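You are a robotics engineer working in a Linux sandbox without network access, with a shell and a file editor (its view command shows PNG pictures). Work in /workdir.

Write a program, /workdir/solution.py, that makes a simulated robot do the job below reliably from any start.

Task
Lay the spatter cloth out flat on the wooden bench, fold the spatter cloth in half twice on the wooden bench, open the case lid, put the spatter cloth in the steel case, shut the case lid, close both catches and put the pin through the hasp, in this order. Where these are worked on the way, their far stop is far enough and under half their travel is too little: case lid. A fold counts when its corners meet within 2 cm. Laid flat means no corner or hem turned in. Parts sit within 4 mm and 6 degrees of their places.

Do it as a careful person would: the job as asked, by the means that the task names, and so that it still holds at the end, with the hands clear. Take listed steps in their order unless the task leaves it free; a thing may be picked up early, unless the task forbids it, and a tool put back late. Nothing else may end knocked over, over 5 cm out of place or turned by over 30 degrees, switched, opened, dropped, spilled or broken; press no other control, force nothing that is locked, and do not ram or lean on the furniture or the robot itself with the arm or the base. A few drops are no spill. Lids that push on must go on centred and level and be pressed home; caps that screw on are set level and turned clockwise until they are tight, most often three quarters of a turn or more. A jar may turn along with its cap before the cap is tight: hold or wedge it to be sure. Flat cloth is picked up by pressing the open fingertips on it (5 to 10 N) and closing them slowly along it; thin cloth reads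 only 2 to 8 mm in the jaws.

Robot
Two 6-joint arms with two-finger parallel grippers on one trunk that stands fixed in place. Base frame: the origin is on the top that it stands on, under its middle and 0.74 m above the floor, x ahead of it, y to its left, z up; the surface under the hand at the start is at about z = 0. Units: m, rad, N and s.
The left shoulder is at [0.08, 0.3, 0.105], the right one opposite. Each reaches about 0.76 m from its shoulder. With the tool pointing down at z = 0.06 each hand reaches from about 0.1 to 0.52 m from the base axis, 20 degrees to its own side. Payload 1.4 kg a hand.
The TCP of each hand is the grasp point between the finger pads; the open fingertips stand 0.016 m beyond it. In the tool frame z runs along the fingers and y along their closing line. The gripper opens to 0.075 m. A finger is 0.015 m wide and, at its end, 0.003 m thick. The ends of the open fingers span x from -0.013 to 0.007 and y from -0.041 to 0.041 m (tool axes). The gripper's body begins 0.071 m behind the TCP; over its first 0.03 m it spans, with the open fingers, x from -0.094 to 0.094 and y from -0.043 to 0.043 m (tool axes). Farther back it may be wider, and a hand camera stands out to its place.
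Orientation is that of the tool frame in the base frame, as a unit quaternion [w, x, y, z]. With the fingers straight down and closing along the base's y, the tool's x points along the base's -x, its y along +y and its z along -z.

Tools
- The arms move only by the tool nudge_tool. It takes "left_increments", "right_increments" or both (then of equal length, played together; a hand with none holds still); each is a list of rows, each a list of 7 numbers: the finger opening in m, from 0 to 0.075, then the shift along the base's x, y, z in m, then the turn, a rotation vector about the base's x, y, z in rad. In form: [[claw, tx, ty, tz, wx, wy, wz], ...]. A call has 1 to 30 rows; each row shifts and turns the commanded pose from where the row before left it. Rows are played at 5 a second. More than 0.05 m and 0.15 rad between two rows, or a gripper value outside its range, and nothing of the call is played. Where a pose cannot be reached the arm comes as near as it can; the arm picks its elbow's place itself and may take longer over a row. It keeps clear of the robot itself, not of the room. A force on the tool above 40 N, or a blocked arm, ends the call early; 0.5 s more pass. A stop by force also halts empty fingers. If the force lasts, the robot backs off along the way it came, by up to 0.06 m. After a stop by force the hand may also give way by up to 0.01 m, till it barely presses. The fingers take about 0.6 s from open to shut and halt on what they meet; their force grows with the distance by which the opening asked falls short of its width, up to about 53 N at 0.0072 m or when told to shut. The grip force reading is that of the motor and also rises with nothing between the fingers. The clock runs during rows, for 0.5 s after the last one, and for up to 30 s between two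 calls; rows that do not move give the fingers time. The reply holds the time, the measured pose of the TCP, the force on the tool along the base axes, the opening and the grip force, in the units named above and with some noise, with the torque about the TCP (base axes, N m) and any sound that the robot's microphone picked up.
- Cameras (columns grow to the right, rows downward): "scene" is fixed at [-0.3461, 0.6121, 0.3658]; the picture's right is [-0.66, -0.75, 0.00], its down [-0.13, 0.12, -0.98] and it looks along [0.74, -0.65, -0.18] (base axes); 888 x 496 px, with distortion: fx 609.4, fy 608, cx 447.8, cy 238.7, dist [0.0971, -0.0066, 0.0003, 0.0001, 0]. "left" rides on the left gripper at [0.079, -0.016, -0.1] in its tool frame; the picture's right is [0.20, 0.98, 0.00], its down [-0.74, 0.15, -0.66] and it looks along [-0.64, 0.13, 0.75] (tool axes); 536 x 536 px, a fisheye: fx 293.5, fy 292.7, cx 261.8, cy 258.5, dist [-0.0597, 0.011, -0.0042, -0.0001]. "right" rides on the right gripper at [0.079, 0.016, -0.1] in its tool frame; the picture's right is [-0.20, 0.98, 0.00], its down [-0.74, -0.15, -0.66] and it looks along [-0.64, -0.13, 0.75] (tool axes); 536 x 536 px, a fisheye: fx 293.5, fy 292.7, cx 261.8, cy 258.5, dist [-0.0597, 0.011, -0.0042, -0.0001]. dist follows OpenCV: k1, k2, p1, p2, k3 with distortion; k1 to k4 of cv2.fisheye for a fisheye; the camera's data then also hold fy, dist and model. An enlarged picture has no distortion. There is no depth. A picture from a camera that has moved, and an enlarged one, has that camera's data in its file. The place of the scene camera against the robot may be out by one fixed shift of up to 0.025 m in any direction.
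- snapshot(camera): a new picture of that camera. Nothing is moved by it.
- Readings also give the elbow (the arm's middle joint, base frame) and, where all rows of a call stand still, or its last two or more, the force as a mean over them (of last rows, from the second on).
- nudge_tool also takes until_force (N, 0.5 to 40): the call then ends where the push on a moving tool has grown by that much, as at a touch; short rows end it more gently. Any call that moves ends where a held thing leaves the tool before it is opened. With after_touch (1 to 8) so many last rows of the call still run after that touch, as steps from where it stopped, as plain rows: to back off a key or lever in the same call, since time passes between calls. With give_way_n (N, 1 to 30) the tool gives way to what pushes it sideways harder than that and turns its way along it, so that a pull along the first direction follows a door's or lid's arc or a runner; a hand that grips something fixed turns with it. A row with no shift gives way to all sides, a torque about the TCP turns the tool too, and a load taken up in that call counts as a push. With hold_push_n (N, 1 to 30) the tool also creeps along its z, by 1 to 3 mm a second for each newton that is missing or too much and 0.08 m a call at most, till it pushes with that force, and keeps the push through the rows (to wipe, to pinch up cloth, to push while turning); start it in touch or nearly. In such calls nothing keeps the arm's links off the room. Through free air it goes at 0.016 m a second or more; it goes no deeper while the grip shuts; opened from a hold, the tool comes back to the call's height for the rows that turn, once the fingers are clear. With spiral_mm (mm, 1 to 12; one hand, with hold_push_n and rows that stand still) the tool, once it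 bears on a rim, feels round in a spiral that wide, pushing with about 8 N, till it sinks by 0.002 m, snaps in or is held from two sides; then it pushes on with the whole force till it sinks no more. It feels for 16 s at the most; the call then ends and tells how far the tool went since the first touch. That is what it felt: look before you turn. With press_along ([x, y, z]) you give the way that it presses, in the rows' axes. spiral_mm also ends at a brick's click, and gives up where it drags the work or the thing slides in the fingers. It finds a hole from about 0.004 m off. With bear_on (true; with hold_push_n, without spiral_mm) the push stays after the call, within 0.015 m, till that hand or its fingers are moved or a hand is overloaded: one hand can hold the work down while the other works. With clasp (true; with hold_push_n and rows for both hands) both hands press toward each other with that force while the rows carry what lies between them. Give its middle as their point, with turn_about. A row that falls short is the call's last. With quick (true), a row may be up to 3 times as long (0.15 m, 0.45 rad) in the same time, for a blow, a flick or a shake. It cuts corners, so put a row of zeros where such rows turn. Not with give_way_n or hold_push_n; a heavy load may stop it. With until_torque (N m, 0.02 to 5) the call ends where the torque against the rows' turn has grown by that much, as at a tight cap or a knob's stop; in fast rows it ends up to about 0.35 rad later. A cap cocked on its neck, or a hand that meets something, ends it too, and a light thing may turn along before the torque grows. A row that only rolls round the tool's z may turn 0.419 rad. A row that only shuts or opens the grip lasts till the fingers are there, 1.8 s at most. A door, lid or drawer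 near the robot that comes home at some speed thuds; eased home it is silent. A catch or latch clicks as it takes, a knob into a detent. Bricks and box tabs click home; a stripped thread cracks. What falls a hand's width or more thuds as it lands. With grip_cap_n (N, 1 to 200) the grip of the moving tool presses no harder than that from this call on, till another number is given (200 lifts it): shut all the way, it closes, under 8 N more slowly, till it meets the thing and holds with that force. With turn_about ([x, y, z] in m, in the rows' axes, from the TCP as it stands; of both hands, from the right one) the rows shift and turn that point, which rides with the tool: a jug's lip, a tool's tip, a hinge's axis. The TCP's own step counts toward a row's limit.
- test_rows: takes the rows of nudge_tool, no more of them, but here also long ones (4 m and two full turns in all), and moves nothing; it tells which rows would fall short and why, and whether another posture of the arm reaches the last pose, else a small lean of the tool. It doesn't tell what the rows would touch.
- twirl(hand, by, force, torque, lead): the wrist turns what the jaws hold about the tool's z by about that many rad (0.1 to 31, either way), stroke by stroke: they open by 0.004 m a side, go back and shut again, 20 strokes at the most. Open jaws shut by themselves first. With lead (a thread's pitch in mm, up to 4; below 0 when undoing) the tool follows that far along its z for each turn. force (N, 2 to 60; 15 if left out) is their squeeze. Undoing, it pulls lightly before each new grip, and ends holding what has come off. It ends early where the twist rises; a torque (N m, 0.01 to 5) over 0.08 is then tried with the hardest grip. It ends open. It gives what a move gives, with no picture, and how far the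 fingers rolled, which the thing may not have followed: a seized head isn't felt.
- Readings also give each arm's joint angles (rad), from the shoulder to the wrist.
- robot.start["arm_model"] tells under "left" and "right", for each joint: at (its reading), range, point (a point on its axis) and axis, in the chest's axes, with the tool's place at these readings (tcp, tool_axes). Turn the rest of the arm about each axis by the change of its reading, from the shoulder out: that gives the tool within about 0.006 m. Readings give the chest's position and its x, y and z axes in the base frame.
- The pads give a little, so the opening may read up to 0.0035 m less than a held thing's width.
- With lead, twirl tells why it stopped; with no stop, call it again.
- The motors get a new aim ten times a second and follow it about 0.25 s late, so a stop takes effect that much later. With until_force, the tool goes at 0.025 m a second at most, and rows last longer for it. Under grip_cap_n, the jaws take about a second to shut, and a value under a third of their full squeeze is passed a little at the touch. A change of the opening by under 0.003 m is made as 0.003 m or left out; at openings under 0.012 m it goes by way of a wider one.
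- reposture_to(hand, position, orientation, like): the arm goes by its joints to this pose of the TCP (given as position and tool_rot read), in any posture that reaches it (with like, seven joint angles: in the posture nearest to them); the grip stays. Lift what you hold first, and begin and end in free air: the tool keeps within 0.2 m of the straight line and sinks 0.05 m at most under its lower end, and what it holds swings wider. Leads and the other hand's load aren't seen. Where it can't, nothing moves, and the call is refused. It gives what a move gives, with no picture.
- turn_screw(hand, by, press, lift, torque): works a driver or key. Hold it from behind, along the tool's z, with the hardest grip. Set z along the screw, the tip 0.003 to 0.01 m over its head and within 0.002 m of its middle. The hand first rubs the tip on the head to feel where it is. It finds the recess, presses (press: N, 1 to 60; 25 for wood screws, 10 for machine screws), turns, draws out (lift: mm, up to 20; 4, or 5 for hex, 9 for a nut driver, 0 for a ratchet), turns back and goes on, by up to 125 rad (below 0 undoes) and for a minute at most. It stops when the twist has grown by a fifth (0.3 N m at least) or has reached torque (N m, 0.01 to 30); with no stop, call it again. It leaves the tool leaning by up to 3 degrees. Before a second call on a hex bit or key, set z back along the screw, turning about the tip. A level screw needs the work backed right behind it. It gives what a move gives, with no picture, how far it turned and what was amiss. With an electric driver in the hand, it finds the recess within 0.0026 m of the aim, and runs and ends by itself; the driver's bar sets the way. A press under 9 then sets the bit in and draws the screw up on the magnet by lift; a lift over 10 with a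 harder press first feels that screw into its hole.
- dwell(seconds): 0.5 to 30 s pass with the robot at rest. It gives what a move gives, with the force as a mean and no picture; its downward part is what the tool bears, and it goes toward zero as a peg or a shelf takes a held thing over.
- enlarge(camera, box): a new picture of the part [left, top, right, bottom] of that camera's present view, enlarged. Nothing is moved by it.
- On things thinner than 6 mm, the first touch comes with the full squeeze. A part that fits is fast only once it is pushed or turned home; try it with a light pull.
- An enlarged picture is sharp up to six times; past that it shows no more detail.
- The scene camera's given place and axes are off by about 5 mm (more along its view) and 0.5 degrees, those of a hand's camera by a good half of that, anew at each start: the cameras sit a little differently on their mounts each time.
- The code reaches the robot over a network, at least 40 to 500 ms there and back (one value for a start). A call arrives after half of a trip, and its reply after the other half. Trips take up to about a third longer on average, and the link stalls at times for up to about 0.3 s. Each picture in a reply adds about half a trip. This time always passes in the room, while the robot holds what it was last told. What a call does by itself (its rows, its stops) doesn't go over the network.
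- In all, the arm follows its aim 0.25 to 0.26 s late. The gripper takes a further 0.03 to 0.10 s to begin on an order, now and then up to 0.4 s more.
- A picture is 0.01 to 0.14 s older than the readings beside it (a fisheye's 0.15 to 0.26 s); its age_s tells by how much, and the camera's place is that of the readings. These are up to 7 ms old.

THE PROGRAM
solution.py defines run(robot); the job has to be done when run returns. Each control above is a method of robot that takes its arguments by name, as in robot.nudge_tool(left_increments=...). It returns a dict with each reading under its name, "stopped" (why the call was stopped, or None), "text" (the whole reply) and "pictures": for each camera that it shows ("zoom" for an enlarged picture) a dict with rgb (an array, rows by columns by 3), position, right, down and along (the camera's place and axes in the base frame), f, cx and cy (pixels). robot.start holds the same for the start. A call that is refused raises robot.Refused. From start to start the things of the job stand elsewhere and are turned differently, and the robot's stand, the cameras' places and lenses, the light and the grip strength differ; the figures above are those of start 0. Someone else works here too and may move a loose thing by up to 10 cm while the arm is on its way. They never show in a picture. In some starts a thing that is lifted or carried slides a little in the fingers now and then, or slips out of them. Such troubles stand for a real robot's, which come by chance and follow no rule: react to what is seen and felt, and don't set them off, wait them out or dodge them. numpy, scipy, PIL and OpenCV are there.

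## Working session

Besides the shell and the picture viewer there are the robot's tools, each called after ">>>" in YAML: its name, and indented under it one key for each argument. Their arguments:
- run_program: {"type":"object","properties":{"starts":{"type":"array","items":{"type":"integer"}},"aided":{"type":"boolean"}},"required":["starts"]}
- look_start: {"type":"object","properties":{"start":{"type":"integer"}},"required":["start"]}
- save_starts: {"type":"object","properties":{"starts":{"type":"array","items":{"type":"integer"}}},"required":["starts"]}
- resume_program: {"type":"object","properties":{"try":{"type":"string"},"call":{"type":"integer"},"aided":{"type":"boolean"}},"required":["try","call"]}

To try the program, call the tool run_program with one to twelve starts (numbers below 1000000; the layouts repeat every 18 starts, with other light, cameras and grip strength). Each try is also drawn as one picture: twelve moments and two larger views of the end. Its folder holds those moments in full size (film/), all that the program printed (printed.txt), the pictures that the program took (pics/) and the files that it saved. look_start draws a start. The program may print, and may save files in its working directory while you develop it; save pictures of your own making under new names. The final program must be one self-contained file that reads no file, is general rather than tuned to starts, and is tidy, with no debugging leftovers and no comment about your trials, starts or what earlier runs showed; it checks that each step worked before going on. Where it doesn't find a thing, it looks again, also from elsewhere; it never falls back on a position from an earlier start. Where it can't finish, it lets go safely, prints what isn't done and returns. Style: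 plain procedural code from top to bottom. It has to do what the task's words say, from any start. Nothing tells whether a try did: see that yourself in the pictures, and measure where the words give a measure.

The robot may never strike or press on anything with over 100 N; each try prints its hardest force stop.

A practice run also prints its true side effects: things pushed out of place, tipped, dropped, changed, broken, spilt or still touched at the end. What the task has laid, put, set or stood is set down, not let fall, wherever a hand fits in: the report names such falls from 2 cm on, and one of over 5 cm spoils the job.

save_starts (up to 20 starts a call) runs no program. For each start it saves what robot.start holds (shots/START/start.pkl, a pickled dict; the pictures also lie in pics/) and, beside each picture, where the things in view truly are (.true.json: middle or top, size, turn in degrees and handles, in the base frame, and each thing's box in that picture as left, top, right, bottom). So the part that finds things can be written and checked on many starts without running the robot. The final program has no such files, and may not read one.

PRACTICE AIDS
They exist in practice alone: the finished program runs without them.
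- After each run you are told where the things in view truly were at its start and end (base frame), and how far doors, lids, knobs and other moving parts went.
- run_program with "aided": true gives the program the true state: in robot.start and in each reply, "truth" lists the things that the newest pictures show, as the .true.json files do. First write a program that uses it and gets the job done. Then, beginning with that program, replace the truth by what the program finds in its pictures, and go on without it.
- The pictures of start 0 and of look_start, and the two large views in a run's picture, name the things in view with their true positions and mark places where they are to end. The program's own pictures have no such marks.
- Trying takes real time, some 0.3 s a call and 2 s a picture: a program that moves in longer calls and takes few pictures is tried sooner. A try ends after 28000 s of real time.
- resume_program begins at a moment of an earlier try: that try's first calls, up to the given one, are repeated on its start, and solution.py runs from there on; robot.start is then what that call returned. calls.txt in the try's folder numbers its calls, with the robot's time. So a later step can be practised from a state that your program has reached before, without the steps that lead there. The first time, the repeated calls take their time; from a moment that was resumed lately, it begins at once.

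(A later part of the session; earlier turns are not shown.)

```bash
cd /workdir; ls; wc -l src/*.py
```

```text
dev
pics
runs
shots
solution.py
src
start0
  168 src/a_geom.py
  113 src/b_calib.py
  311 src/c_move.py
  147 src/d_hold.py
   68 src/dev.py
  180 src/e_see.py
  258 src/f_flat.py
   48 src/g_fold.py
  269 src/h_case.py
   76 src/x10.py
   32 src/x11.py
   40 src/x12.py
   41 src/x8.py
   75 src/x9.py
 1826 total
```

```bash
cd /workdir; cat src/f_flat.py
```

```text
# ---------------------------------------------------------------- sliding the cloth on the bench

LANE = -0.333  # the middle line of the free bench, in the case's frame


def out_from_robot(x):
    """The case frame's x for a place so far ahead of the robot."""
    return x - S.case[0]


def away():
    return level(S.case[2])


def plan_stroke(hand, start, end, shun=(0, 0, 0), other=False):
    """How the shut fingertips best slide from start to end, the hand leaning away from the direction `shun`.

    Returns the cost, the joint readings above the start, and those along the way."""
    share = np.array([0, 0, 0.33, 0.67, 1, 1])
    points = start + share[:, None] * (end - start) + np.array([HOVER, 0, 0, 0, 0, HOVER])[:, None] * UP
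    best = np.zeros(5)
    for spread in (1, 0.4, 0.15):
        tries = best + np.linspace(0, spread, 150)[:, None] ** 0.5 * S.random.normal(size=(150, 5)) * [0.5, 0.3, 0.35, 0.2, 1.2]
        lean, swing = (tries[:, [k]] + tries[:, [k + 1]] * (share - 0.5) for k in (0, 2))
        R = hand_axes(heading(points - arm_base(hand)), lean) @ turn(0, swing) @ turn(2, tries[:, 4:])
        q = joints_at(hand, points, R)
        cost = 2 + 2 * R[..., 2, 2] - 0.7 * R[..., 2] @ shun + 0.25 * (R[..., 0] @ unit(end - start)) ** 2
        cost = cost.mean(1) + strain(hand, q, 0, other=other).max(1) + 0.01 * tries[:, 4] ** 2
        best, path = tries[np.argmin(cost)], q[np.argmin(cost)]
    return SimpleNamespace(hand=hand, cost=cost.min(), above=path[0], whole=path, path=path[1:-1], start=start, end=end)


def set_on(stroke, push, from_outside=0.0):
    """Press the shut fingertips on the start of a stroke, coming in low from `from_outside` ahead of it."""
    hand, ahead = stroke.hand, from_outside * unit(stroke.end - stroke.start)
    R = true_tool(hand, stroke.above, S.errors[hand])[1]
    hover(hand, stroke.start + ahead, R, 0)
    if from_outside:
        go(hand, stroke.start + ahead + 0.014 * UP)
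        settle({hand: stroke.start + ahead + 0.012 * UP}, 0.003)
    bear_down({hand: stroke.start}, push)


def slide(strokes, push):
    return follow({s.hand: through(s.path, 6) for s in strokes}, 0.012, hold_push_n=push, press_along=[0, 0, -1])


def lift_off(hands):
    ease(hands, 0.03)
    shift(hands, 0.04 * UP)


def drag(moves, from_outside=0.0):
    """Press the cloth and slide it with the hands that can. moves: for each hand, start, end and the way to lean from."""
    strokes, other = {}, False
    for hand in ("left", "right", "left") if len(moves) > 1 else moves:
        strokes[hand] = plan_stroke(hand, *moves[hand], other=other)
        other = strokes[hand].whole
    note("drag", *(x for s in strokes.values() for x in (s.hand, s.cost, in_case(s.start), in_case(s.end))))  # dev
    if max(stroke.cost for stroke in strokes.values()) < 3:
        if "left" not in moves:
            park("left")
        for hand in sorted(moves, reverse=True):
            set_on(strokes[hand], 6, from_outside)
            look(hand)  # dev
        slide(strokes.values(), 6)
        lift_off(list(moves))
    elif len(moves) > 1:
        for hand, move in moves.items():
            park(OTHER[hand])
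            drag({hand: move}, from_outside)


def turn_cloth(middle, to, angle, push=5):
    """Press the open fingertips on the middle of the cloth, and turn it as they slide it to another place."""
    share = np.linspace(0, 1, 25)
    points = middle + share[:, None] * (to - middle)
    R = hand_axes(heading(middle - arm_base("right")) + np.linspace(-0.8, 0.8, 9)[:, None] + (share - 0.5) * angle)
    paths = joints_at("right", points, R)
    costs = strain("right", paths, OPEN).max(1) + 0.01 * abs(paths[..., 5]).max(1)
    note("turn", angle, costs.min())  # dev
    if not costs.min() < 3:
        return drag({"right": (middle, to)})
    hover("right", middle + 0.02 * UP, R[np.argmin(costs), 0], OPEN)
    bear_down({"right": middle + 0.003 * UP}, push)
    follow({"right": paths[np.argmin(costs)]}, 0.012, hold_push_n=push, press_along=[0, 0, -1])
    lift_off(["right"])


# ---------------------------------------------------------------- taking a hem and laying it down

INSET = 0.018  # from a corner to the grip, along the hem
BITE, GAP = 0.038, 0.012  # from the hem to the finger on the cloth, and to the finger on the bench
TUCK = 0.027  # how much of the cloth a pinch takes into the jaws
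HANG = CLOTH - TUCK


def into_cloth(corners):
    """The way into the cloth from the hem between a left and a right corner."""
    return np.cross(UP, unit(corners["right"] - corners["left"]))


def grips_on(corners, hands, depth):
    """The places so deep in the cloth at which these hands hold the hem between two corners."""
    along, way = unit(corners["right"] - corners["left"]), into_cloth(corners)
    if len(hands) == 1:
        return {hands[0]: (corners["left"] + corners["right"]) * [0.5, 0.5, 0] + depth * way}
    return {hand: corners[hand] * [1, 1, 0] + SIDE[hand] * INSET * along + depth * way for hand in hands}


def corners_again(corners, hands):
    """Look at two corners from just above them. Returns the places of those that are still about there."""
    views, seen = {hand: look(hand) for hand in hands}, {}
    for end, corner in corners.items():
        found = corner_near(views.get(end, views[hands[0]]), corner, level(heading(into_cloth(corners)) - SIDE[end] * np.pi / 4))
        if found is not None:
            seen[end] = found[0]
    return seen


def near_edge():
    """The case frame's x from which on the right hand can pinch a corner at the right of the lane."""
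    for x in out_from_robot(np.arange(0.17, 0.26, 0.01)):
        if stance("right", in_room(x + (BITE - GAP) / 2, LANE - CLOTH / 2 + INSET), S.case[2], BITE + GAP, other=False)[1] < 0.6:
            break
    return x


def push_back(corners, by):
    """Slide corners away from the robot, pressing behind the part that is to be pinched."""
    starts = {hand: corner * [1, 1, 0] + 0.062 * away() + 0.03 * SIDE[hand] * np.cross(away(), UP) for hand, corner in corners.items()}
    drag({hand: (start, start + by * away()) for hand, start in starts.items()})


def take_hem(corners, hands, to_heading, tilt=0.0, sure=True):
    """Pinch the hem between two corners, ready to carry it with the cloth toward a heading. True if it is held."""
    depth, way = (BITE - GAP) / 2, into_cloth(corners)
    points = grips_on(corners, hands, depth)
    axes, cost = stances(points, heading(way), BITE + GAP, tilt)
    note("take_hem", cost, size(corners["right"] - corners["left"]), [np.arccos(-R[2, 2]) for R in axes.values()])  # dev
    if cost > 4:
        return False
    for hand in sorted(hands, reverse=True):
        hover(hand, points[hand], axes[hand], BITE + GAP)
    seen = corners_again(corners, hands)
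    if sure and not seen:
        return False
    corners = {**corners, **seen}
    if not pinch(grips_on(corners, hands, depth)):
        let_go(hands)
        return False
    turn_held(hands, to_heading - heading(into_cloth(corners)))
    return True


def hang(places):
    """Lift the held hem to these places. True if it is still held."""
    places = {hand: place + (HANG + 0.03) * UP for hand, place in places.items()}
    carry({hand: [(tip_pose(hand)[0] + place) / 2 + 0.04 * UP, place] for hand, place in places.items()}, step=0.025)
    scene()  # dev
    return all(map(holds, places))


def draw(places, way, path, **options):
    """Take the hands through steps (ahead, height) from their places on the bench, and settle them at the last."""
    routes = {hand: [place + ahead * way + z * UP for ahead, z in path] for hand, place in places.items()}
    carry(routes, **options)
    settle({hand: route[-1] for hand, route in routes.items()}, 0.002)


def lay_sheet(far):
    """Hang the cloth by its held hem and lay it toward the robot, its far hem at the case frame's x = `far`."""
    if hang(abreast(far, LANE, 0, min(size(between_hands()), 0.26) - 0.01)):
        places = abreast(far, LANE, 0, stretch(0.26) - 0.005)
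        draw(places, -away(), [(-0.02, HANG + 0.01)])
        draw(places, -away(), [(-0.01, HANG - 0.016), (0.03, HANG - 0.04), (0.13, HANG - 0.11), (0.21, 0.072), (HANG, 0.02)])
        draw(places, -away(), [(HANG + 0.008, 0.01)])
        look("left"); look("right")  # dev
    let_go(SIDE)


# ---------------------------------------------------------------- laying the cloth flat

def near_ends(corners, mask):
    """The cloth's near left and near right corner; where none is seen, the rim's outermost point there."""
    rim, ends = rim_of(mask), {}
    for hand, side in SIDE.items():
        inward = level(S.case[2] - side * np.pi / 4)
        outermost = dict(point=rim[np.argmin(rim @ inward)], inward=inward, doubt=4.5, rough=1, seen=False)
        options = [outermost] + [dict(corner, seen=True) for corner in corners if corner["inward"] @ inward > 0.35]
        ends[hand] = min(options, key=lambda end: end["doubt"] + (end["point"] - outermost["point"]) @ inward / 0.03)
    return ends


def pull_out(ends, near):
    """Draw the two near corners toward the robot and apart."""
    moves = {}
    for hand, end in ends.items():
        start = end["point"] * [1, 1, 0] + (0.014 if end["seen"] and end["rough"] > 0.05 else 0.021) * end["inward"]
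        x = in_case(start)[0]
        x = min(x, np.clip(x - 0.035, out_from_robot(0.14 if hand == "left" else 0.19), near + 0.035))
        moves[hand] = start, in_room(x, LANE + SIDE[hand] * 0.131), end["inward"]
    drag(moves, 0.03)


def flat_corners(mask):
    """The four corners, from the near left one counterclockwise, if the outline is that of the whole cloth."""
    middle = middle_of(mask)
    corners = [corner["point"] for corner in corners_of(mask) if corner["doubt"] < 2.5]
    corners = np.array(sorted(corners, key=lambda corner: (heading(corner - middle) - S.case[2] - np.pi / 2) % (2 * np.pi)))
    sides = size(corners - np.roll(corners, 1, 0)) if len(corners) == 4 else np.zeros(1)
    note("flat?", mask.sum() * CELL ** 2 / CLOTH ** 2, [c["doubt"] for c in corners_of(mask)], sides)  # dev
    return corners if abs(sides - CLOTH).max() < 0.016 and mask.sum() * CELL ** 2 > 0.97 * CLOTH ** 2 else None


def lay_flat():
    """Turn two corners toward the robot, draw them out, hang the cloth by them and lay it down, till it lies flat."""
    near, heap = near_edge(), in_room(out_from_robot(0.315), LANE)
    far = min(S.far - 0.015, near + CLOTH, out_from_robot(0.45 + 0.2 * max(S.case[1] - 0.095, 0)))
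    to_turn, before, pulls, misses, laid = None, None, 0, 0, False
    for _ in range(16):
        park("left")
        views, mask = survey(in_room(far - CLOTH / 2, LANE))
        state("flat")  # dev
        sheet, corners = flat_corners(mask), sure_corners(views)
        if sheet is not None:
            return sheet
        ends = near_ends(corners, mask)
        points = {hand: end["point"] for hand, end in ends.items()}
        span = size(points["left"] - points["right"])
        note("ends", span, *(x for e in ends.values() for x in (truth_of(e["point"]), e["doubt"], e["rough"])))  # dev
        if before is not None:
            to_turn, before = to_turn - turn_between(before, mask), None
        elif to_turn is None:
            spread = mask.sum() * CELL ** 2 > 0.45 * CLOTH ** 2
            aim = S.case[2] + np.pi / 4 - (heading(corners[0]["inward"]) if corners else 0)
            to_turn = 0 if spread else 1.7 + wrap(aim - 1.7, np.pi / 2)
        if to_turn > 0.6:
            turn_cloth(middle_of(mask), heap, min(1.15 * to_turn, 2.3))
            before = mask
        elif laid:
            push_back(points, 0.07)
            laid = False
        elif pulls < 2 and (span < 0.27 or max(end["rough"] for end in ends.values()) > 0.07):
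            pull_out(ends, near)
            pulls += 1
        elif in_case(points["right"])[0] < near - 0.012 and not misses:
            push_back({"right": points["right"]}, near + 0.01 - in_case(points["right"])[0])
            misses += 1
        elif take_hem(points, list(SIDE), S.case[2], (0, 0.05, -0.03)[misses % 3], False):
            lay_sheet(far)
            to_turn, pulls, misses, laid = None, 0, 0, True
        else:
            misses += 1
            pulls -= misses % 2 == 0
    raise Failed("the cloth does not lie flat")
```

```bash
cd /workdir; cat src/d_hold.py src/g_fold.py
```

```text
# ---------------------------------------------------------------- taking and carrying

HOVER = 0.06


def heading(v):
    return np.arctan2(v[..., 1], v[..., 0])


def level(angle):
    """The level unit vector with this heading."""
    return np.stack([np.cos(angle), np.sin(angle), 0 * angle], -1)


def wrap(angle, period=2 * np.pi):
    return (angle + period / 2) % period - period / 2


def strain(hand, q, grip, want=0.015, **room):
    """A cost that is nil where the arm has room in its joints and round it, and passes 1 where it has too little."""
    return (np.maximum(0.16 - joint_room(q), 0) / 0.09) ** 4 + (
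        np.maximum(want - clearance(hand, q, grip, **room), 0) / (want - 0.004)) ** 4


def stance(hand, point, closing, grip, tilt=0.0, toward=(0, 0, 0), **room):
    """The best tool axes for a pinch at a point along the heading `closing`, and their cost.

    The fingertips are level, or by `tilt` the one ahead is higher. If they can, they point down and so far `toward`."""
    yaw, lean = (a.ravel() for a in np.meshgrid(closing + np.radians(np.arange(0, 360, 5)), np.arange(-0.75, 0.8, 0.05)))
    R = hand_axes(yaw, lean)
    cost = size(R[..., 2] * [1, 1, 0] - toward) ** 2 + 8 * wrap(yaw + np.pi / 2 - closing, np.pi) ** 2
    R, cost = spin(tilt * level(closing - np.pi / 2)) @ R[cost < 2], cost[cost < 2]
    for rise in (0, HOVER):
        q = joints_at(hand, point + rise * UP, R)
        cost = cost + strain(hand, q, grip, **room) + 0.015 * np.nan_to_num((q[:, 4:] ** 2).sum(1))
    return R[np.argmin(cost)], cost.min()


def stances(points, closing, grip, tilt):
    """The tool axes for hands that pinch at the same time and keep clear of each other, and the greater cost."""
    axes, costs, other = {}, {}, len(points) == 1
    for hand in ("left", "right", "left") if len(points) > 1 else points:
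        across = points.get(OTHER[hand], points[hand]) - points[hand]
        toward = unit(across) * max(0, 6 * (0.205 - size(across)))
        axes[hand], costs[hand] = stance(hand, points[hand], closing, grip, tilt, toward, other=other)
        other = joints_at(hand, points[hand] + HOVER / 2 * UP, axes[hand])
    return axes, max(costs.values())


def hover(hand, point, R, opening):
    if not travel(hand, joints_at(hand, point + HOVER * UP, R), grip=opening):
        raise Failed(f"the {hand} arm was kept from its place")


def bear_down(points, push):
    """From above them, set the fingertips on these points and press."""
    follow({hand: line(hand, point + 0.012 * UP) for hand, point in points.items()}, 0.02)
    settle({hand: point + 0.009 * UP for hand, point in points.items()}, 0.002)
    shift(points, -0.012 * UP)
    play({hand: [[S.grip[hand], 0, 0, 0, 0, 0, 0]] * 5 for hand in points}, hold_push_n=push, press_along=[0, 0, -1])


def pinch(points, push=7):
    """From above it, press the open fingertips on the cloth and close them along it. True if cloth is then held."""
    bear_down(points, push)
    for hand in points: look(hand)  # dev
    for _ in range(3):
        steps = [*np.arange(max(map(width, points)) - 0.004, 0.002, -0.004), 0, 0]
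        if not fingers(points, steps, hold_push_n=push, press_along=[0, 0, -1]):
            break
    S.held.update({hand: tip_pose(hand)[1] for hand in points})
    ease(points, 0.015)
    for hand in points: look(hand); note("pinched", hand, width(hand))  # dev
    return all(map(holds, points))


def holds(hand):
    return width(hand) > 0.00025


def ease(hands, height=0.012):
    """Take the push off the bench."""
    aims = {hand: tip_pose(hand)[0] * [1, 1, 0] + height * UP for hand in hands}
    shift(hands, (0.012 + height) * UP)
    settle(aims, 0.006)


def plan_carry(hand, route, beside):
    """Joint readings that take the fingertips along a route, the jaws kept square to the cloth as the arm allows."""
    start, R = tip_pose(hand)
    points = through([start, *route], 6)
    turning = Rotation.from_matrix(S.held[hand] @ R.T).as_rotvec()
    wishes = spin(np.linspace(0, 1, len(points))[:, None] * turning) @ R
    path = [joints(hand)]
    for k, (point, wish) in enumerate(zip(points[1:], wishes[1:]), 1):
        hem, other = np.cross(wish[:, 1], UP), beside is not None and beside[k]
        for spread in (0.4, 0.12, 0.03):
            tries = spin(np.linspace(0, spread, 120)[:, None] * S.random.normal(size=(120, 3))) @ R
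            q = joints_at(hand, point, tries)
            cost = 0.6 * angle_between(tries, wish) ** 2 + 2 * (tries[..., 1] @ hem) ** 2 + 0.2 * size(q - path[-1]) ** 2
            best = np.argmin(np.nan_to_num(cost + strain(hand, q, 0, 0.02, other=other), nan=1e9))
            R = tries[best]
        path.append(q[best])


def carry(routes, step=0.02, **options):
    """Take the hands along their routes, turning them to the axes in S.held."""
    paths = {}
    for hand in ("left", "right", "left") if len(routes) > 1 else routes:
        paths[hand] = plan_carry(hand, routes[hand], paths.get(OTHER[hand]))
    for hand, path in paths.items():  # dev
        note("carry", hand, "room", joint_room(path).min(), "clear", clearance(hand, path, 0, other=paths.get(OTHER[hand], False)).min(), "jump", abs(np.diff(path, axis=0)).max(), "z", forward(hand, path[-1])[1][:, 2].round(2), "y", forward(hand, path[-1])[1][:, 1].round(2))  # dev
    return follow({hand: through(path, 4) for hand, path in paths.items()}, step, **options)


def turn_held(hands, angle):
    S.held.update({hand: turn(2, wrap(angle)) @ S.held[hand] for hand in hands})


def between_hands():
    return tip_pose("right")[0] - tip_pose("left")[0]


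def abreast(x, y, z, span):
    """Places for the two hands side by side about a point of the case's frame."""
    return {hand: in_room(x, y + SIDE[hand] * span / 2, z) for hand in SIDE}


def stretch(most):
    """Move the hands apart till the cloth between them is taut. Returns how far apart they then are."""
    way = unit(between_hands())
    while size(between_hands()) < most:
        stopped = play({hand: [[0, *(-0.003 * SIDE[hand] * way), 0, 0, 0], [0] * 7, [0] * 7] for hand in SIDE})
        pull = np.subtract(S.reply["left_force"], S.reply["right_force"]) @ way / 2
        note("span", size(between_hands()), "pull", pull)  # dev
        if stopped or pull > 3:
            break
    return size(between_hands())


def let_go(hands, opening=0.04):
    """Open the fingers where they are and lift them clear."""
    fingers(hands, [0.012, opening / 2, opening, opening])
    carry({hand: [tip_pose(hand)[0] + 0.07 * UP] for hand in hands})


# ---------------------------------------------------------------- folding

def fold_over(hands, start, way, breadth):
    """Hang the cloth by its held hem, lay its lower half from `start` along `way`, and bring the hem back on its end."""
    corners = {end: start + side * breadth / 2 * np.cross(UP, way) for end, side in SIDE.items()}
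    span = min(size(between_hands()), breadth - 2 * INSET) - 0.002 if len(hands) > 1 else 0

    def places():
        along = unit(corners["right"] - corners["left"])
        return {hand: (corners["left"] + corners["right"]) * [0.5, 0.5, 0] - SIDE[hand] * span / 2 * along for hand in hands}

    if hang(places()):
        draw(places(), way, [(-0.008, HANG + 0.015)])
        draw(places(), way, [(0.007, HANG - 0.014), (0.045, 0.235), (0.12, 0.18), (0.18, 0.115)])
        scene(); corners_again(corners, hands)  # dev
        draw(places(), way, [(0.148, 0.116), (0.1, 0.106), (0.06, 0.075)])
        seen = corners_again(corners, hands)
        note("bottom", *(x for e in seen for x in (e, in_case(seen[e]), truth_of(seen[e]), seen[e] - corners[e])))  # dev
        moved = np.mean([seen[end] - corners[end] for end in seen] or [np.zeros(3)], 0)
        corners = {end: seen.get(end, corners[end] + moved) for end in SIDE}
        turn_held(hands, heading(into_cloth(corners)) - heading(way))
        draw(places(), into_cloth(corners), [(0.04, 0.048), (TUCK + 0.003, 0.024)], step=0.012)
        draw(places(), into_cloth(corners), [(TUCK, 0.013)], step=0.012)
        for hand in hands: look(hand)  # dev
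    let_go(hands)


def bundle(mask):
    """The least rectangle round an outline: its corners from the near left one counterclockwise, and its sides."""
    box = from_map(cv2.boxPoints(cv2.minAreaRect(outline(mask))))
    box = box[np.argsort((heading(box - box.mean(0)) - S.case[2] - np.pi / 2) % (2 * np.pi))]
    return box, size(box[[1, 3]] - box[0])


def fold_once(sheet):
    corners = {"left": sheet[0], "right": sheet[1]}
    short = near_edge() - in_case(sheet[1])[0]
    if short > 0.008:
        push_back({"right": sheet[1]}, short + 0.012)
        views, mask = survey(sheet.mean(0))
        state("pushed")  # dev
        corners = {hand: end["point"] for hand, end in near_ends(sure_corners(views), mask).items()}
    if not take_hem(corners, list(SIDE), S.case[2]):
        return False
    fold_over(list(SIDE), in_room(out_from_robot(0.27), LANE), away(), CLOTH)
    return True
```

```bash
cd /workdir; cat src/e_see.py src/x12.py src/dev.py
```

```text
# ---------------------------------------------------------------- seeing the cloth

CLOTH = 0.30  # its side
CELL = 0.001
MAP_X, MAP_Y = np.arange(-0.40, 0.25, CELL), np.arange(-0.70, 0.0, CELL)  # in the case's frame


def tints(view):
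    """How much redder than green, and how much greener than blue, each pixel is; and the same for the wood."""
    rgb = np.log(cv2.GaussianBlur(view["rgb"].astype(np.float32), (0, 0), 0.8) + 3)
    red, yellow = rgb[..., 0] - rgb[..., 1], rgb[..., 1] - rgb[..., 2]
    wood = (red > 0.08) & (red < 0.33) & (yellow > 0.2) & (yellow < 0.55)
    usual = (np.median(red[wood]), np.median(yellow[wood])) if wood.sum() > 3000 else (0.2, 0.35)
    return red - usual[0], yellow - usual[1]


def orangeness(view):
    """About 1 on the cloth and 0 on the wood."""
    red, yellow = tints(view)
    return np.where(red > yellow + 0.4, 0, (red - 0.4 * yellow) / 0.21)


def unhidden(view):
    """The pixels that are inside the lens's circle and not behind the fingers or an arm."""
    mask = np.zeros(view["rgb"].shape[:2], np.uint8)
    cv2.circle(mask, (int(view["cx"]), int(view["cy"])), 272, 1, -1)
    mask[:3] = mask[:, :3] = mask[:, -3:] = mask[355:] = 0
    p, R = true_tool(view["hand"], view["q"], S.errors[view["hand"]])
    finger = np.array([[0.009, -0.002, 0.019], [0.009, 0.006, 0.019], [0.009, 0.03, -0.054], [0.009, 0.03, -0.07],
                       [-0.05, -0.002, -0.06], [-0.013, -0.002, 0.016]]) + [0, view["grip"] / 2, 0]
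    for side in (1, -1):
        cv2.fillPoly(mask, [project(view, p + (finger * [1, side, 1]) @ R.T).round().astype(np.int32)], 0)
    small = rays(view, np.mgrid[0:mask.shape[0]:4, 0:mask.shape[1]:4][::-1].transpose(1, 2, 0) + 1.5)
    hidden = behind_arms(view["eye"], small.reshape(-1, 3), *view["arms"]).reshape(small.shape[:2])
    return mask * ~cv2.resize(hidden.astype(np.uint8), mask.shape[::-1], interpolation=cv2.INTER_NEAREST).astype(bool)


def map_points(z=0.001):
    return in_room(MAP_X[:, None], MAP_Y, z)


def from_map(pixels, z=0.001):
    return in_room(MAP_X[0] + CELL * pixels[..., 1], MAP_Y[0] + CELL * pixels[..., 0], z)


def cloth_map(views, z=0.001):
    """The bench cells that the cloth covers in every view that shows them."""
    points = map_points(z)
    seen = [sample(view, unhidden(view), points) > 0.99 for view in views]
    orange = np.min([np.where(s, sample(view, orangeness(view), points), 9) for view, s in zip(views, seen)], 0)
    seen = np.any(seen, 0)
    mask = cv2.morphologyEx((seen & (orange > 0.5)).astype(np.uint8), cv2.MORPH_CLOSE, np.ones((5, 5)))
    parts = blobs(mask, 3000)
    return cv2.drawContours(0 * mask, [outline(parts[0])], -1, 1, -1) if parts else None


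def corners_of(mask):
    """The sharp, square corners of an outline, each with its two straight edges and how far these run."""
    line = from_map(outline(mask).astype(float))
    run = np.r_[0, np.cumsum(size(np.diff(line[::5], axis=0)))]
    line = np.stack([np.interp(np.arange(0, run[-1], CELL), np.interp(np.arange(len(line)) / 5, np.arange(len(run)), run), c)
                     for c in line.T], -1)
    ahead, behind = unit(np.roll(line, -18, 0) - line), unit(np.roll(line, 18, 0) - line)
    sharp = np.where(np.cross(ahead, behind)[:, 2] > 0, (ahead * behind).sum(1), -1)
    found = []
    for k in np.nonzero((sharp > -0.55) & (sharp >= np.max([np.roll(sharp, s) for s in range(-14, 15)], 0)))[0]:
        edges = []
        for way in (1, -1):
            side = line[(k + way * np.arange(4, 330)) % len(line)]
            for count in (22, 30, 45, 70, 100, 130, 160, 190, 210, 230, 250, 270, 290):
                middle = side[:count].mean(0)
                along = np.linalg.svd(side[:count] - middle, full_matrices=False)[2][0]
                bow = size(np.cross(side[:count] - middle, along)).max()
                if count > 22 and bow > 0.0015 + 0.015 * count * CELL:
                    break
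                if count <= 45:
                    edge = dict(middle=middle, along=along * np.sign(along @ (middle - line[k])), bow=bow)
                edge["run"] = (count + 4) * CELL
            edges.append(edge)
        a, b = edges
        skew = np.arcsin(np.clip(a["along"] @ b["along"], -1, 1))
        if abs(skew) < 0.6:
            gone = np.linalg.lstsq(np.c_[a["along"], -b["along"]], b["middle"] - a["middle"], rcond=None)[0][0]
            point = a["middle"] + gone * a["along"]
            doubt = abs(skew) / 0.2 + size(line - point).min() / 0.004 + (a["bow"] + b["bow"]) / 0.004
            found.append(dict(point=point, edges=edges, inward=unit(a["along"] + b["along"]), doubt=doubt))
    return found


def roughness(view, points):
    """How strongly the cloth's shading breaks at a grid of points 1 mm apart: hems and creases stand out."""
    shade = np.log(sample(view, view["rgb"].sum(-1, dtype=np.float32), points) + 10)
    return abs(cv2.GaussianBlur(shade, (0, 0), 1.2) - cv2.GaussianBlur(shade, (0, 0), 3))


def corners_in(view):
    """The corners that one view shows clear of anything that hides the cloth, with how rough each is."""
    mask, found = cloth_map([view]), []
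    for corner in [] if mask is None else corners_of(mask):
        a, b = (edge["along"] for edge in corner["edges"])
        steps = np.arange(-0.006, 0.06, CELL)
        patch = corner["point"] + steps[:, None, None] * a + steps[:, None] * b
        seen = sample(view, unhidden(view), patch) > 0.99
        if seen[:25, :25].all():
            inner = roughness(view, patch[10:, 10:])[3:-10, 3:-10][seen[13:-10, 13:-10]]
            found.append(dict(corner, rough=np.percentile(inner, 97)))
    return found


def sure_corners(views):
    """The corners on which views from different sides agree, and which so lie on the bench; the surest first."""
    sightings = sorted((c for view in views for c in corners_in(view)), key=lambda c: c["doubt"])
    sure = []
    while sightings:
        first = sightings[0]
        alike = [size(c["point"] - first["point"]) < 0.01 and c["inward"] @ first["inward"] > 0.9 for c in sightings]
        group = [c for c, same in zip(sightings, alike) if same]
        sightings = [c for c, same in zip(sightings, alike) if not same]
        if len(group) > 1:
            points, rough = np.array([c["point"] for c in group]), min(c["rough"] for c in group)
            doubt = np.mean([c["doubt"] for c in group]) + size(points.std(0)) / 0.003 + min(rough / 0.06, 1.5)
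            sure.append(dict(first, point=points.mean(0), rough=rough, doubt=doubt))
    return sorted(sure, key=lambda c: c["doubt"])


def survey(middle):
    """Views of the cloth, sought first about `middle`, that show all its rim twice; and its outline."""
    views, spots = [], square(middle, 0.36)
    for _ in range(5):
        views.append(look_over("right", spots, views))
        mask = cloth_map(views)
        if mask is None:
            spots = square(middle, 0.5, 7)
            continue
        rim = outline(cv2.dilate(mask, np.ones((15, 15))))
        spots = from_map(rim[::len(rim) // 36])
        if (np.sum([shows("right", view["q"], spots)[0] for view in views], 0) >= 2).all():
            break
    if mask is None:
        raise Failed("the cloth was not found")
    return views, mask


def rim_of(mask):
    return from_map(outline(mask).astype(float))


def middle_of(mask):
    return from_map(np.argwhere(mask).mean(0)[::-1], 0)


def corner_near(view, point, inward, reach=0.03):
    """The square corner that a view shows about a point, as (place, inward), or None."""
    steps, fits = np.arange(-reach, reach + 0.02, CELL), []
    orange, clear = np.clip(orangeness(view), 0, 1), unhidden(view)
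    for angle in np.arange(-0.3, 0.31, 0.05):
        a, b = level(heading(inward) + angle - np.pi / 4), level(heading(inward) + angle + np.pi / 4)
        patch = point + steps[:, None, None] * a + steps[:, None] * b
        seen = (sample(view, clear, patch) > 0.99) & (size(patch - point - 0.01 * inward) < reach + 0.008)
        votes = (2 * sample(view, orange, patch) - 1) * seen
        within = votes[::-1, ::-1].cumsum(0).cumsum(1)[::-1, ::-1]
        i, j = np.unravel_index(np.argmax(within), within.shape)
        wrong = np.maximum(votes, 0).sum() - within[i, j]
        edges = min(seen[max(i - 3, 0), j:j + 25].sum(), seen[i:i + 25, max(j - 3, 0)].sum())
        if min(i, j) > 2 and edges > 8 and within[i, j] > 120 and wrong < 0.15 * within[i, j]:
            fits.append((wrong, patch[i, j] - CELL / 2 * (a + b), unit(a + b)))
    note("corner_near", *((min(f[0] for f in fits), min(fits, key=lambda fit: fit[0])[1] - point) if fits else ()))  # dev
    return min(fits, key=lambda fit: fit[0])[1:] if fits else None


def turn_between(before, after):
    """By how much an outline has turned counterclockwise since an earlier one."""
    angles, reaches = np.radians(np.arange(0, 360, 5)), []
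    for mask in (before, after):
        rim = rim_of(mask) - middle_of(mask)
        reaches.append([(size(rim) * (abs(wrap(heading(rim) - angle)) < 0.07)).max() for angle in angles])
    steps = np.arange(-4, 28)
    return angles[1] * steps[np.argmax([np.corrcoef(np.roll(reaches[0], k), reaches[1])[0, 1] for k in steps])]
def peek(tag,middle):
    park('left'); views,mask=survey(middle); state(tag); box,sides=bundle(mask); note('bundle',sides,mask.sum()/9e4); return mask,box,sides
_survey=survey
def survey(middle):
    if S.reply['clock']>620: raise Failed('time')
    return _survey(middle)
def flip(box):
    C={'left':box[3],'right':box[0]}; way=into_cloth(C)
    for tilt in (.03,.07):
        if take_hem(C,['right'],heading(way),tilt): break
    else: return
    P=(box[3]+box[0])*[.5,.5,0]; L=size(box[1]-box[0]); R0=S.held['right']; n=np.cross(UP,way)
    for path,a in (([(.04,.06),(.09,.115),(.15,.128)],.4),([(.21,.11),(L-.045,.07),(L-.03,.04)],.9),([(L-.027,.017)],.95)):
        S.held['right']=spin(a*n)@R0; draw({'right':P},way,path,step=.015); look('right'); scene()
    fingers(['right'],[.012,.02,.02]); look('right')
    shift(['right'],-.05*tip_pose('right')[1][:,2]+.02*UP,.015)
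def main(robot):
    dev_begin(robot)
    sheet=lay_flat()
    if not fold_once(sheet): return
    mask,box,sides=peek('fold1',in_room(out_from_robot(.345),LANE))
    if D.start==99: flip(box)
    elif D.start not in (4,7,10,12):
        way=level(S.case[2]+np.pi/2)
        for tilt in (.03,.07):
            if take_hem({'left':box[1],'right':box[2]},['right'],heading(way),tilt): break
        else: return
        fold_over(['right'],in_room(out_from_robot(.33),LANE-.075),way,CLOTH/2)
    else:
        to=in_room(out_from_robot(.38),LANE+.05); left=np.pi/2
        for _ in range(3):
            turn_cloth(middle_of(mask),to,left*1.1); mask,box,sides=peek('strip',to)
            long=box[1]-box[0] if sides[0]>sides[1] else box[3]-box[0]
            left=wrap(S.case[2]-heading(long)-.6,np.pi)+.6
            if abs(left)<.3: break
        for tilt in (.03,.07):
            if take_hem({'left':box[0],'right':box[1]},list(SIDE),S.case[2],tilt): break
        else: return
        fold_over(list(SIDE),in_room(out_from_robot(.28),LANE+.05),away(),CLOTH/2)
    peek('fold2',in_room(out_from_robot(.345),LANE))


import pickle, time, traceback
LOG = []; TXT = []; D = SimpleNamespace(calls=0, t0=time.time(), truth={}, start=None)
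def fmt(x):
    if isinstance(x, (np.ndarray, list, tuple)):
        try: return str(np.round(np.array(x, float), 4).tolist()).replace(' ', '')
        except Exception: return str(x)
    return f'{x:.4g}' if isinstance(x, (float, np.floating)) else str(x)
def note(*a):
    TXT.append(f'[{D.calls} t={S.reply["clock"]:.0f} w={time.time()-D.t0:.0f}] ' + ' '.join(map(fmt, a)))
def keep_view(view):
    v = dict(view); v['png'] = cv2.imencode('.png', v.pop('rgb'))[1]; v['call'] = D.calls; v['truth'] = dict(D.truth); v['case'] = S.case
    v['where'] = [f.name for f in traceback.extract_stack()[-5:-2]]; v['errors'] = S.errors[view['hand']] if view.get('hand') in SIDE else None
    LOG.append(v)
    t = D.truth.get('spatter cloth')
    note('  view', len(LOG) - 1, view.get('hand'), '/'.join(v['where']), *((in_case(t['own_corners']).round(3), t['lies_open'], t['top_z']) if t else ()))
class Proxy:
    def __init__(self, robot):
        self.r = robot; self.start = robot.start
        D.truth = {t['name']: t for t in robot.start.get('truth', [])[::-1]}
    def __getattr__(self, name):
        if name == 'Refused': return self.r.Refused
        def call(**kw):
            r = getattr(self.r, name)(**kw); D.calls += 1
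            if r.get('truth'): D.truth.update({t['name']: t for t in r['truth'][::-1]})
            if 'left_position' in r:
                S.reply = r
                where = '/'.join(f.name for f in traceback.extract_stack()[-6:-1] if f.name not in ('play', 'follow', 'run', 'main', '<module>'))
                extra = [l for l in r['text'].split('\n') if l and not l.startswith(('left', 'right', 'chest', 'clock'))]
                for h in SIDE:
                    if h + '_increments' in kw or kw.get('hand') == h or name == 'dwell':
                        note('   ', where, h[0], len(kw.get(h + '_increments', [])), 'tip', in_case(tip_pose(h)[0]), 'F', r[h + '_force'], 'w', r[h + '_grip_width'], r[h + '_grip_force'], r['stopped'] or '', *extra)
            return r
        return call
def dump():
    pickle.dump(dict(views=LOG, state={k: v for k, v in vars(S).items() if k not in ('robot', 'reply', 'random')}, start=D.start), open('log.pkl', 'wb'))
    open('log.txt', 'w').write('\n'.join(TXT) + '\n')
def scene(tag=''):
    v = dict(S.robot.snapshot(camera='scene')['pictures']['scene']); keep_view(v)
def known(robot):
    p = robot.start['pictures'].get('scene', {}).get('position')
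    for s, c in CAL.items():
        if FORCE == s or (p is not None and np.linalg.norm(p - np.array(c['key'])) < 1e-5):
            D.start = s; S.case = np.array(c['case']); S.errors = {h: np.array(c[h]) for h in SIDE}
            return True
    return False
def run(robot):
    robot = Proxy(robot)
    try: main(robot)
    except Exception:
        TXT.append(traceback.format_exc()); print(traceback.format_exc()[-300:])
    finally: dump()
def true_corners():
    c = np.array(D.truth['spatter cloth']['own_corners']) - [*CS[D.start % 18], 0]
    return in_room(*c.T)
CS=[(.37,.095),(.32,.095),(.32,.095),(.37,.045),(.42,.095),(.32,.095),(.42,.095),(.42,.045),(.32,.145),(.37,.095),(.42,.095),(.32,.095),(.42,.045),(.37,.145),(.32,.095),(.32,.095),(.32,.145),(.32,.195)]
def dev_begin(robot):
    begin(robot)
    if not known(robot): find_case()
    elif FORCE is None:
        shift(SIDE, [-0.08, 0, 0.02])
        for hand in SIDE: park(hand)
def state(tag):
    T=D.truth['spatter cloth']; c=in_case(true_corners())
    note('STATE',tag,T['lies_open'],T['top_z'],c.round(3),'pairs mm',[round(1000*size(c[i]-c[j])) for i,j in ((0,1),(3,2),(0,3),(1,2),(0,2),(1,3))]); LOG[-1]['tag']=str(tag)
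def truth_of(p):
    d=size((true_corners()-p)[:,:2]); return f'c{d.argmin()}:{1000*d.min():.0f}'
```

```bash
cd /workdir; cat dev/v18.py dev/v19.py dev/v20.py; ls runs/020_start0 runs/020_start0/film; ls runs/020_start0/pics | wc -l
```

```text
exec(open('/workdir/dev/al2.py').read()); use('b_calib','c_move','d_hold','e_see')
# tagged top views, one row per start
run=int(sys.argv[1]); ims=[]; cols=int(sys.argv[2]); first=int(os.environ.get('FIRST',0)); W=int(1900/cols)
for s in map(int,sys.argv[3:]):
    V=load(run,s); row=[]
    for i,v in enumerate(V):
        if 'tag' in v:
            both=[u for u in V[max(i-2,0):i+1] if u.get('hand')=='right' and u['where'][-1]=='look_over']
            P=map_points(); u=max(both,key=lambda u:shows('right',u['q'],square(np.r_[np.mean(u['truth']['spatter cloth']['own_corners'],0)[:2],0],.3))[0].sum()) if 0 else both[0]
            row.append(cv2.resize(topview(u,label=f"s{s} {v['tag']}",s=s,box=(-.30,.15,-.58,-.13)),(W,W),interpolation=cv2.INTER_AREA))
    row=row[first:first+cols]; ims+=row+[np.zeros((W,W,3),np.uint8)]*(cols-len(row))
mont(ims,cols,'/workdir/dev/a.png',1.0)
exec(open('/workdir/dev/al2.py').read()); use('b_calib','c_move','d_hold','e_see')
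# one tagged top view per start: v19 RUN TAG cols starts
run=int(sys.argv[1]); ims=[]; cols=int(sys.argv[3]); W=int(1900/cols)
for s in map(int,sys.argv[4:]):
    V=load(run,s)
    for i,v in enumerate(V):
        if v.get('tag') in sys.argv[2].split(','):
            both=[u for u in V[max(i-2,0):i+1] if u.get('hand')=='right' and u['where'][-1]=='look_over']
            ims.append(cv2.resize(topview(both[0],label=f"s{s} {v['tag']}",s=s,box=(-.30,.15,-.58,-.13)),(W,W),interpolation=cv2.INTER_AREA))
mont(ims,cols,'/workdir/dev/a.png',1.0)
exec(open('/workdir/dev/al2.py').read()); use('b_calib','c_move','d_hold','e_see')
# v20 RUN WHERE cols starts : raw hand views whose call stack holds WHERE (crop round the fingers)
run=int(sys.argv[1]); ims=[]; cols=int(sys.argv[3]); W=int(1900/cols); N=int(os.environ.get('N',99))
for s in map(int,sys.argv[4:]):
    V=load(run,s); k=0
    for i,v in enumerate(V):
        if any(w in sys.argv[2].split(',') for w in v['where'][-1:]) and k<N:
            k+=1; im=bgr(v)
            if 'hand' in v: im=im[60:400,90:430]
            else: im=im[20:420,180:580]
            im=cv2.resize(im,(W,W),interpolation=cv2.INTER_CUBIC); cv2.putText(im,f"s{s} {i} {v.get('hand','')}",(3,20),0,.6,(0,255,255),2); ims.append(im)
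mont(ims,cols,'/workdir/dev/a.png',1.0)
runs/020_start0:
calls.txt
film
film.png
log.pkl
log.txt
pics
printed.txt
solution.py

runs/020_start0/film:
00_0s.png
01_24s.png
02_52s.png
03_90s.png
04_121s.png
05_157s.png
06_198s.png
07_254s.png
08_313s.png
09_411s.png
10_510s.png
11_624s.png
160
```

```bash
cd /workdir/dev; python v18.py 20 7 0 4 7 8 10 13; cp a.png a1.png; python v18.py 20 7 1 2 3 9 12 17; cp a.png a2.png
```

```text
(no output)
```

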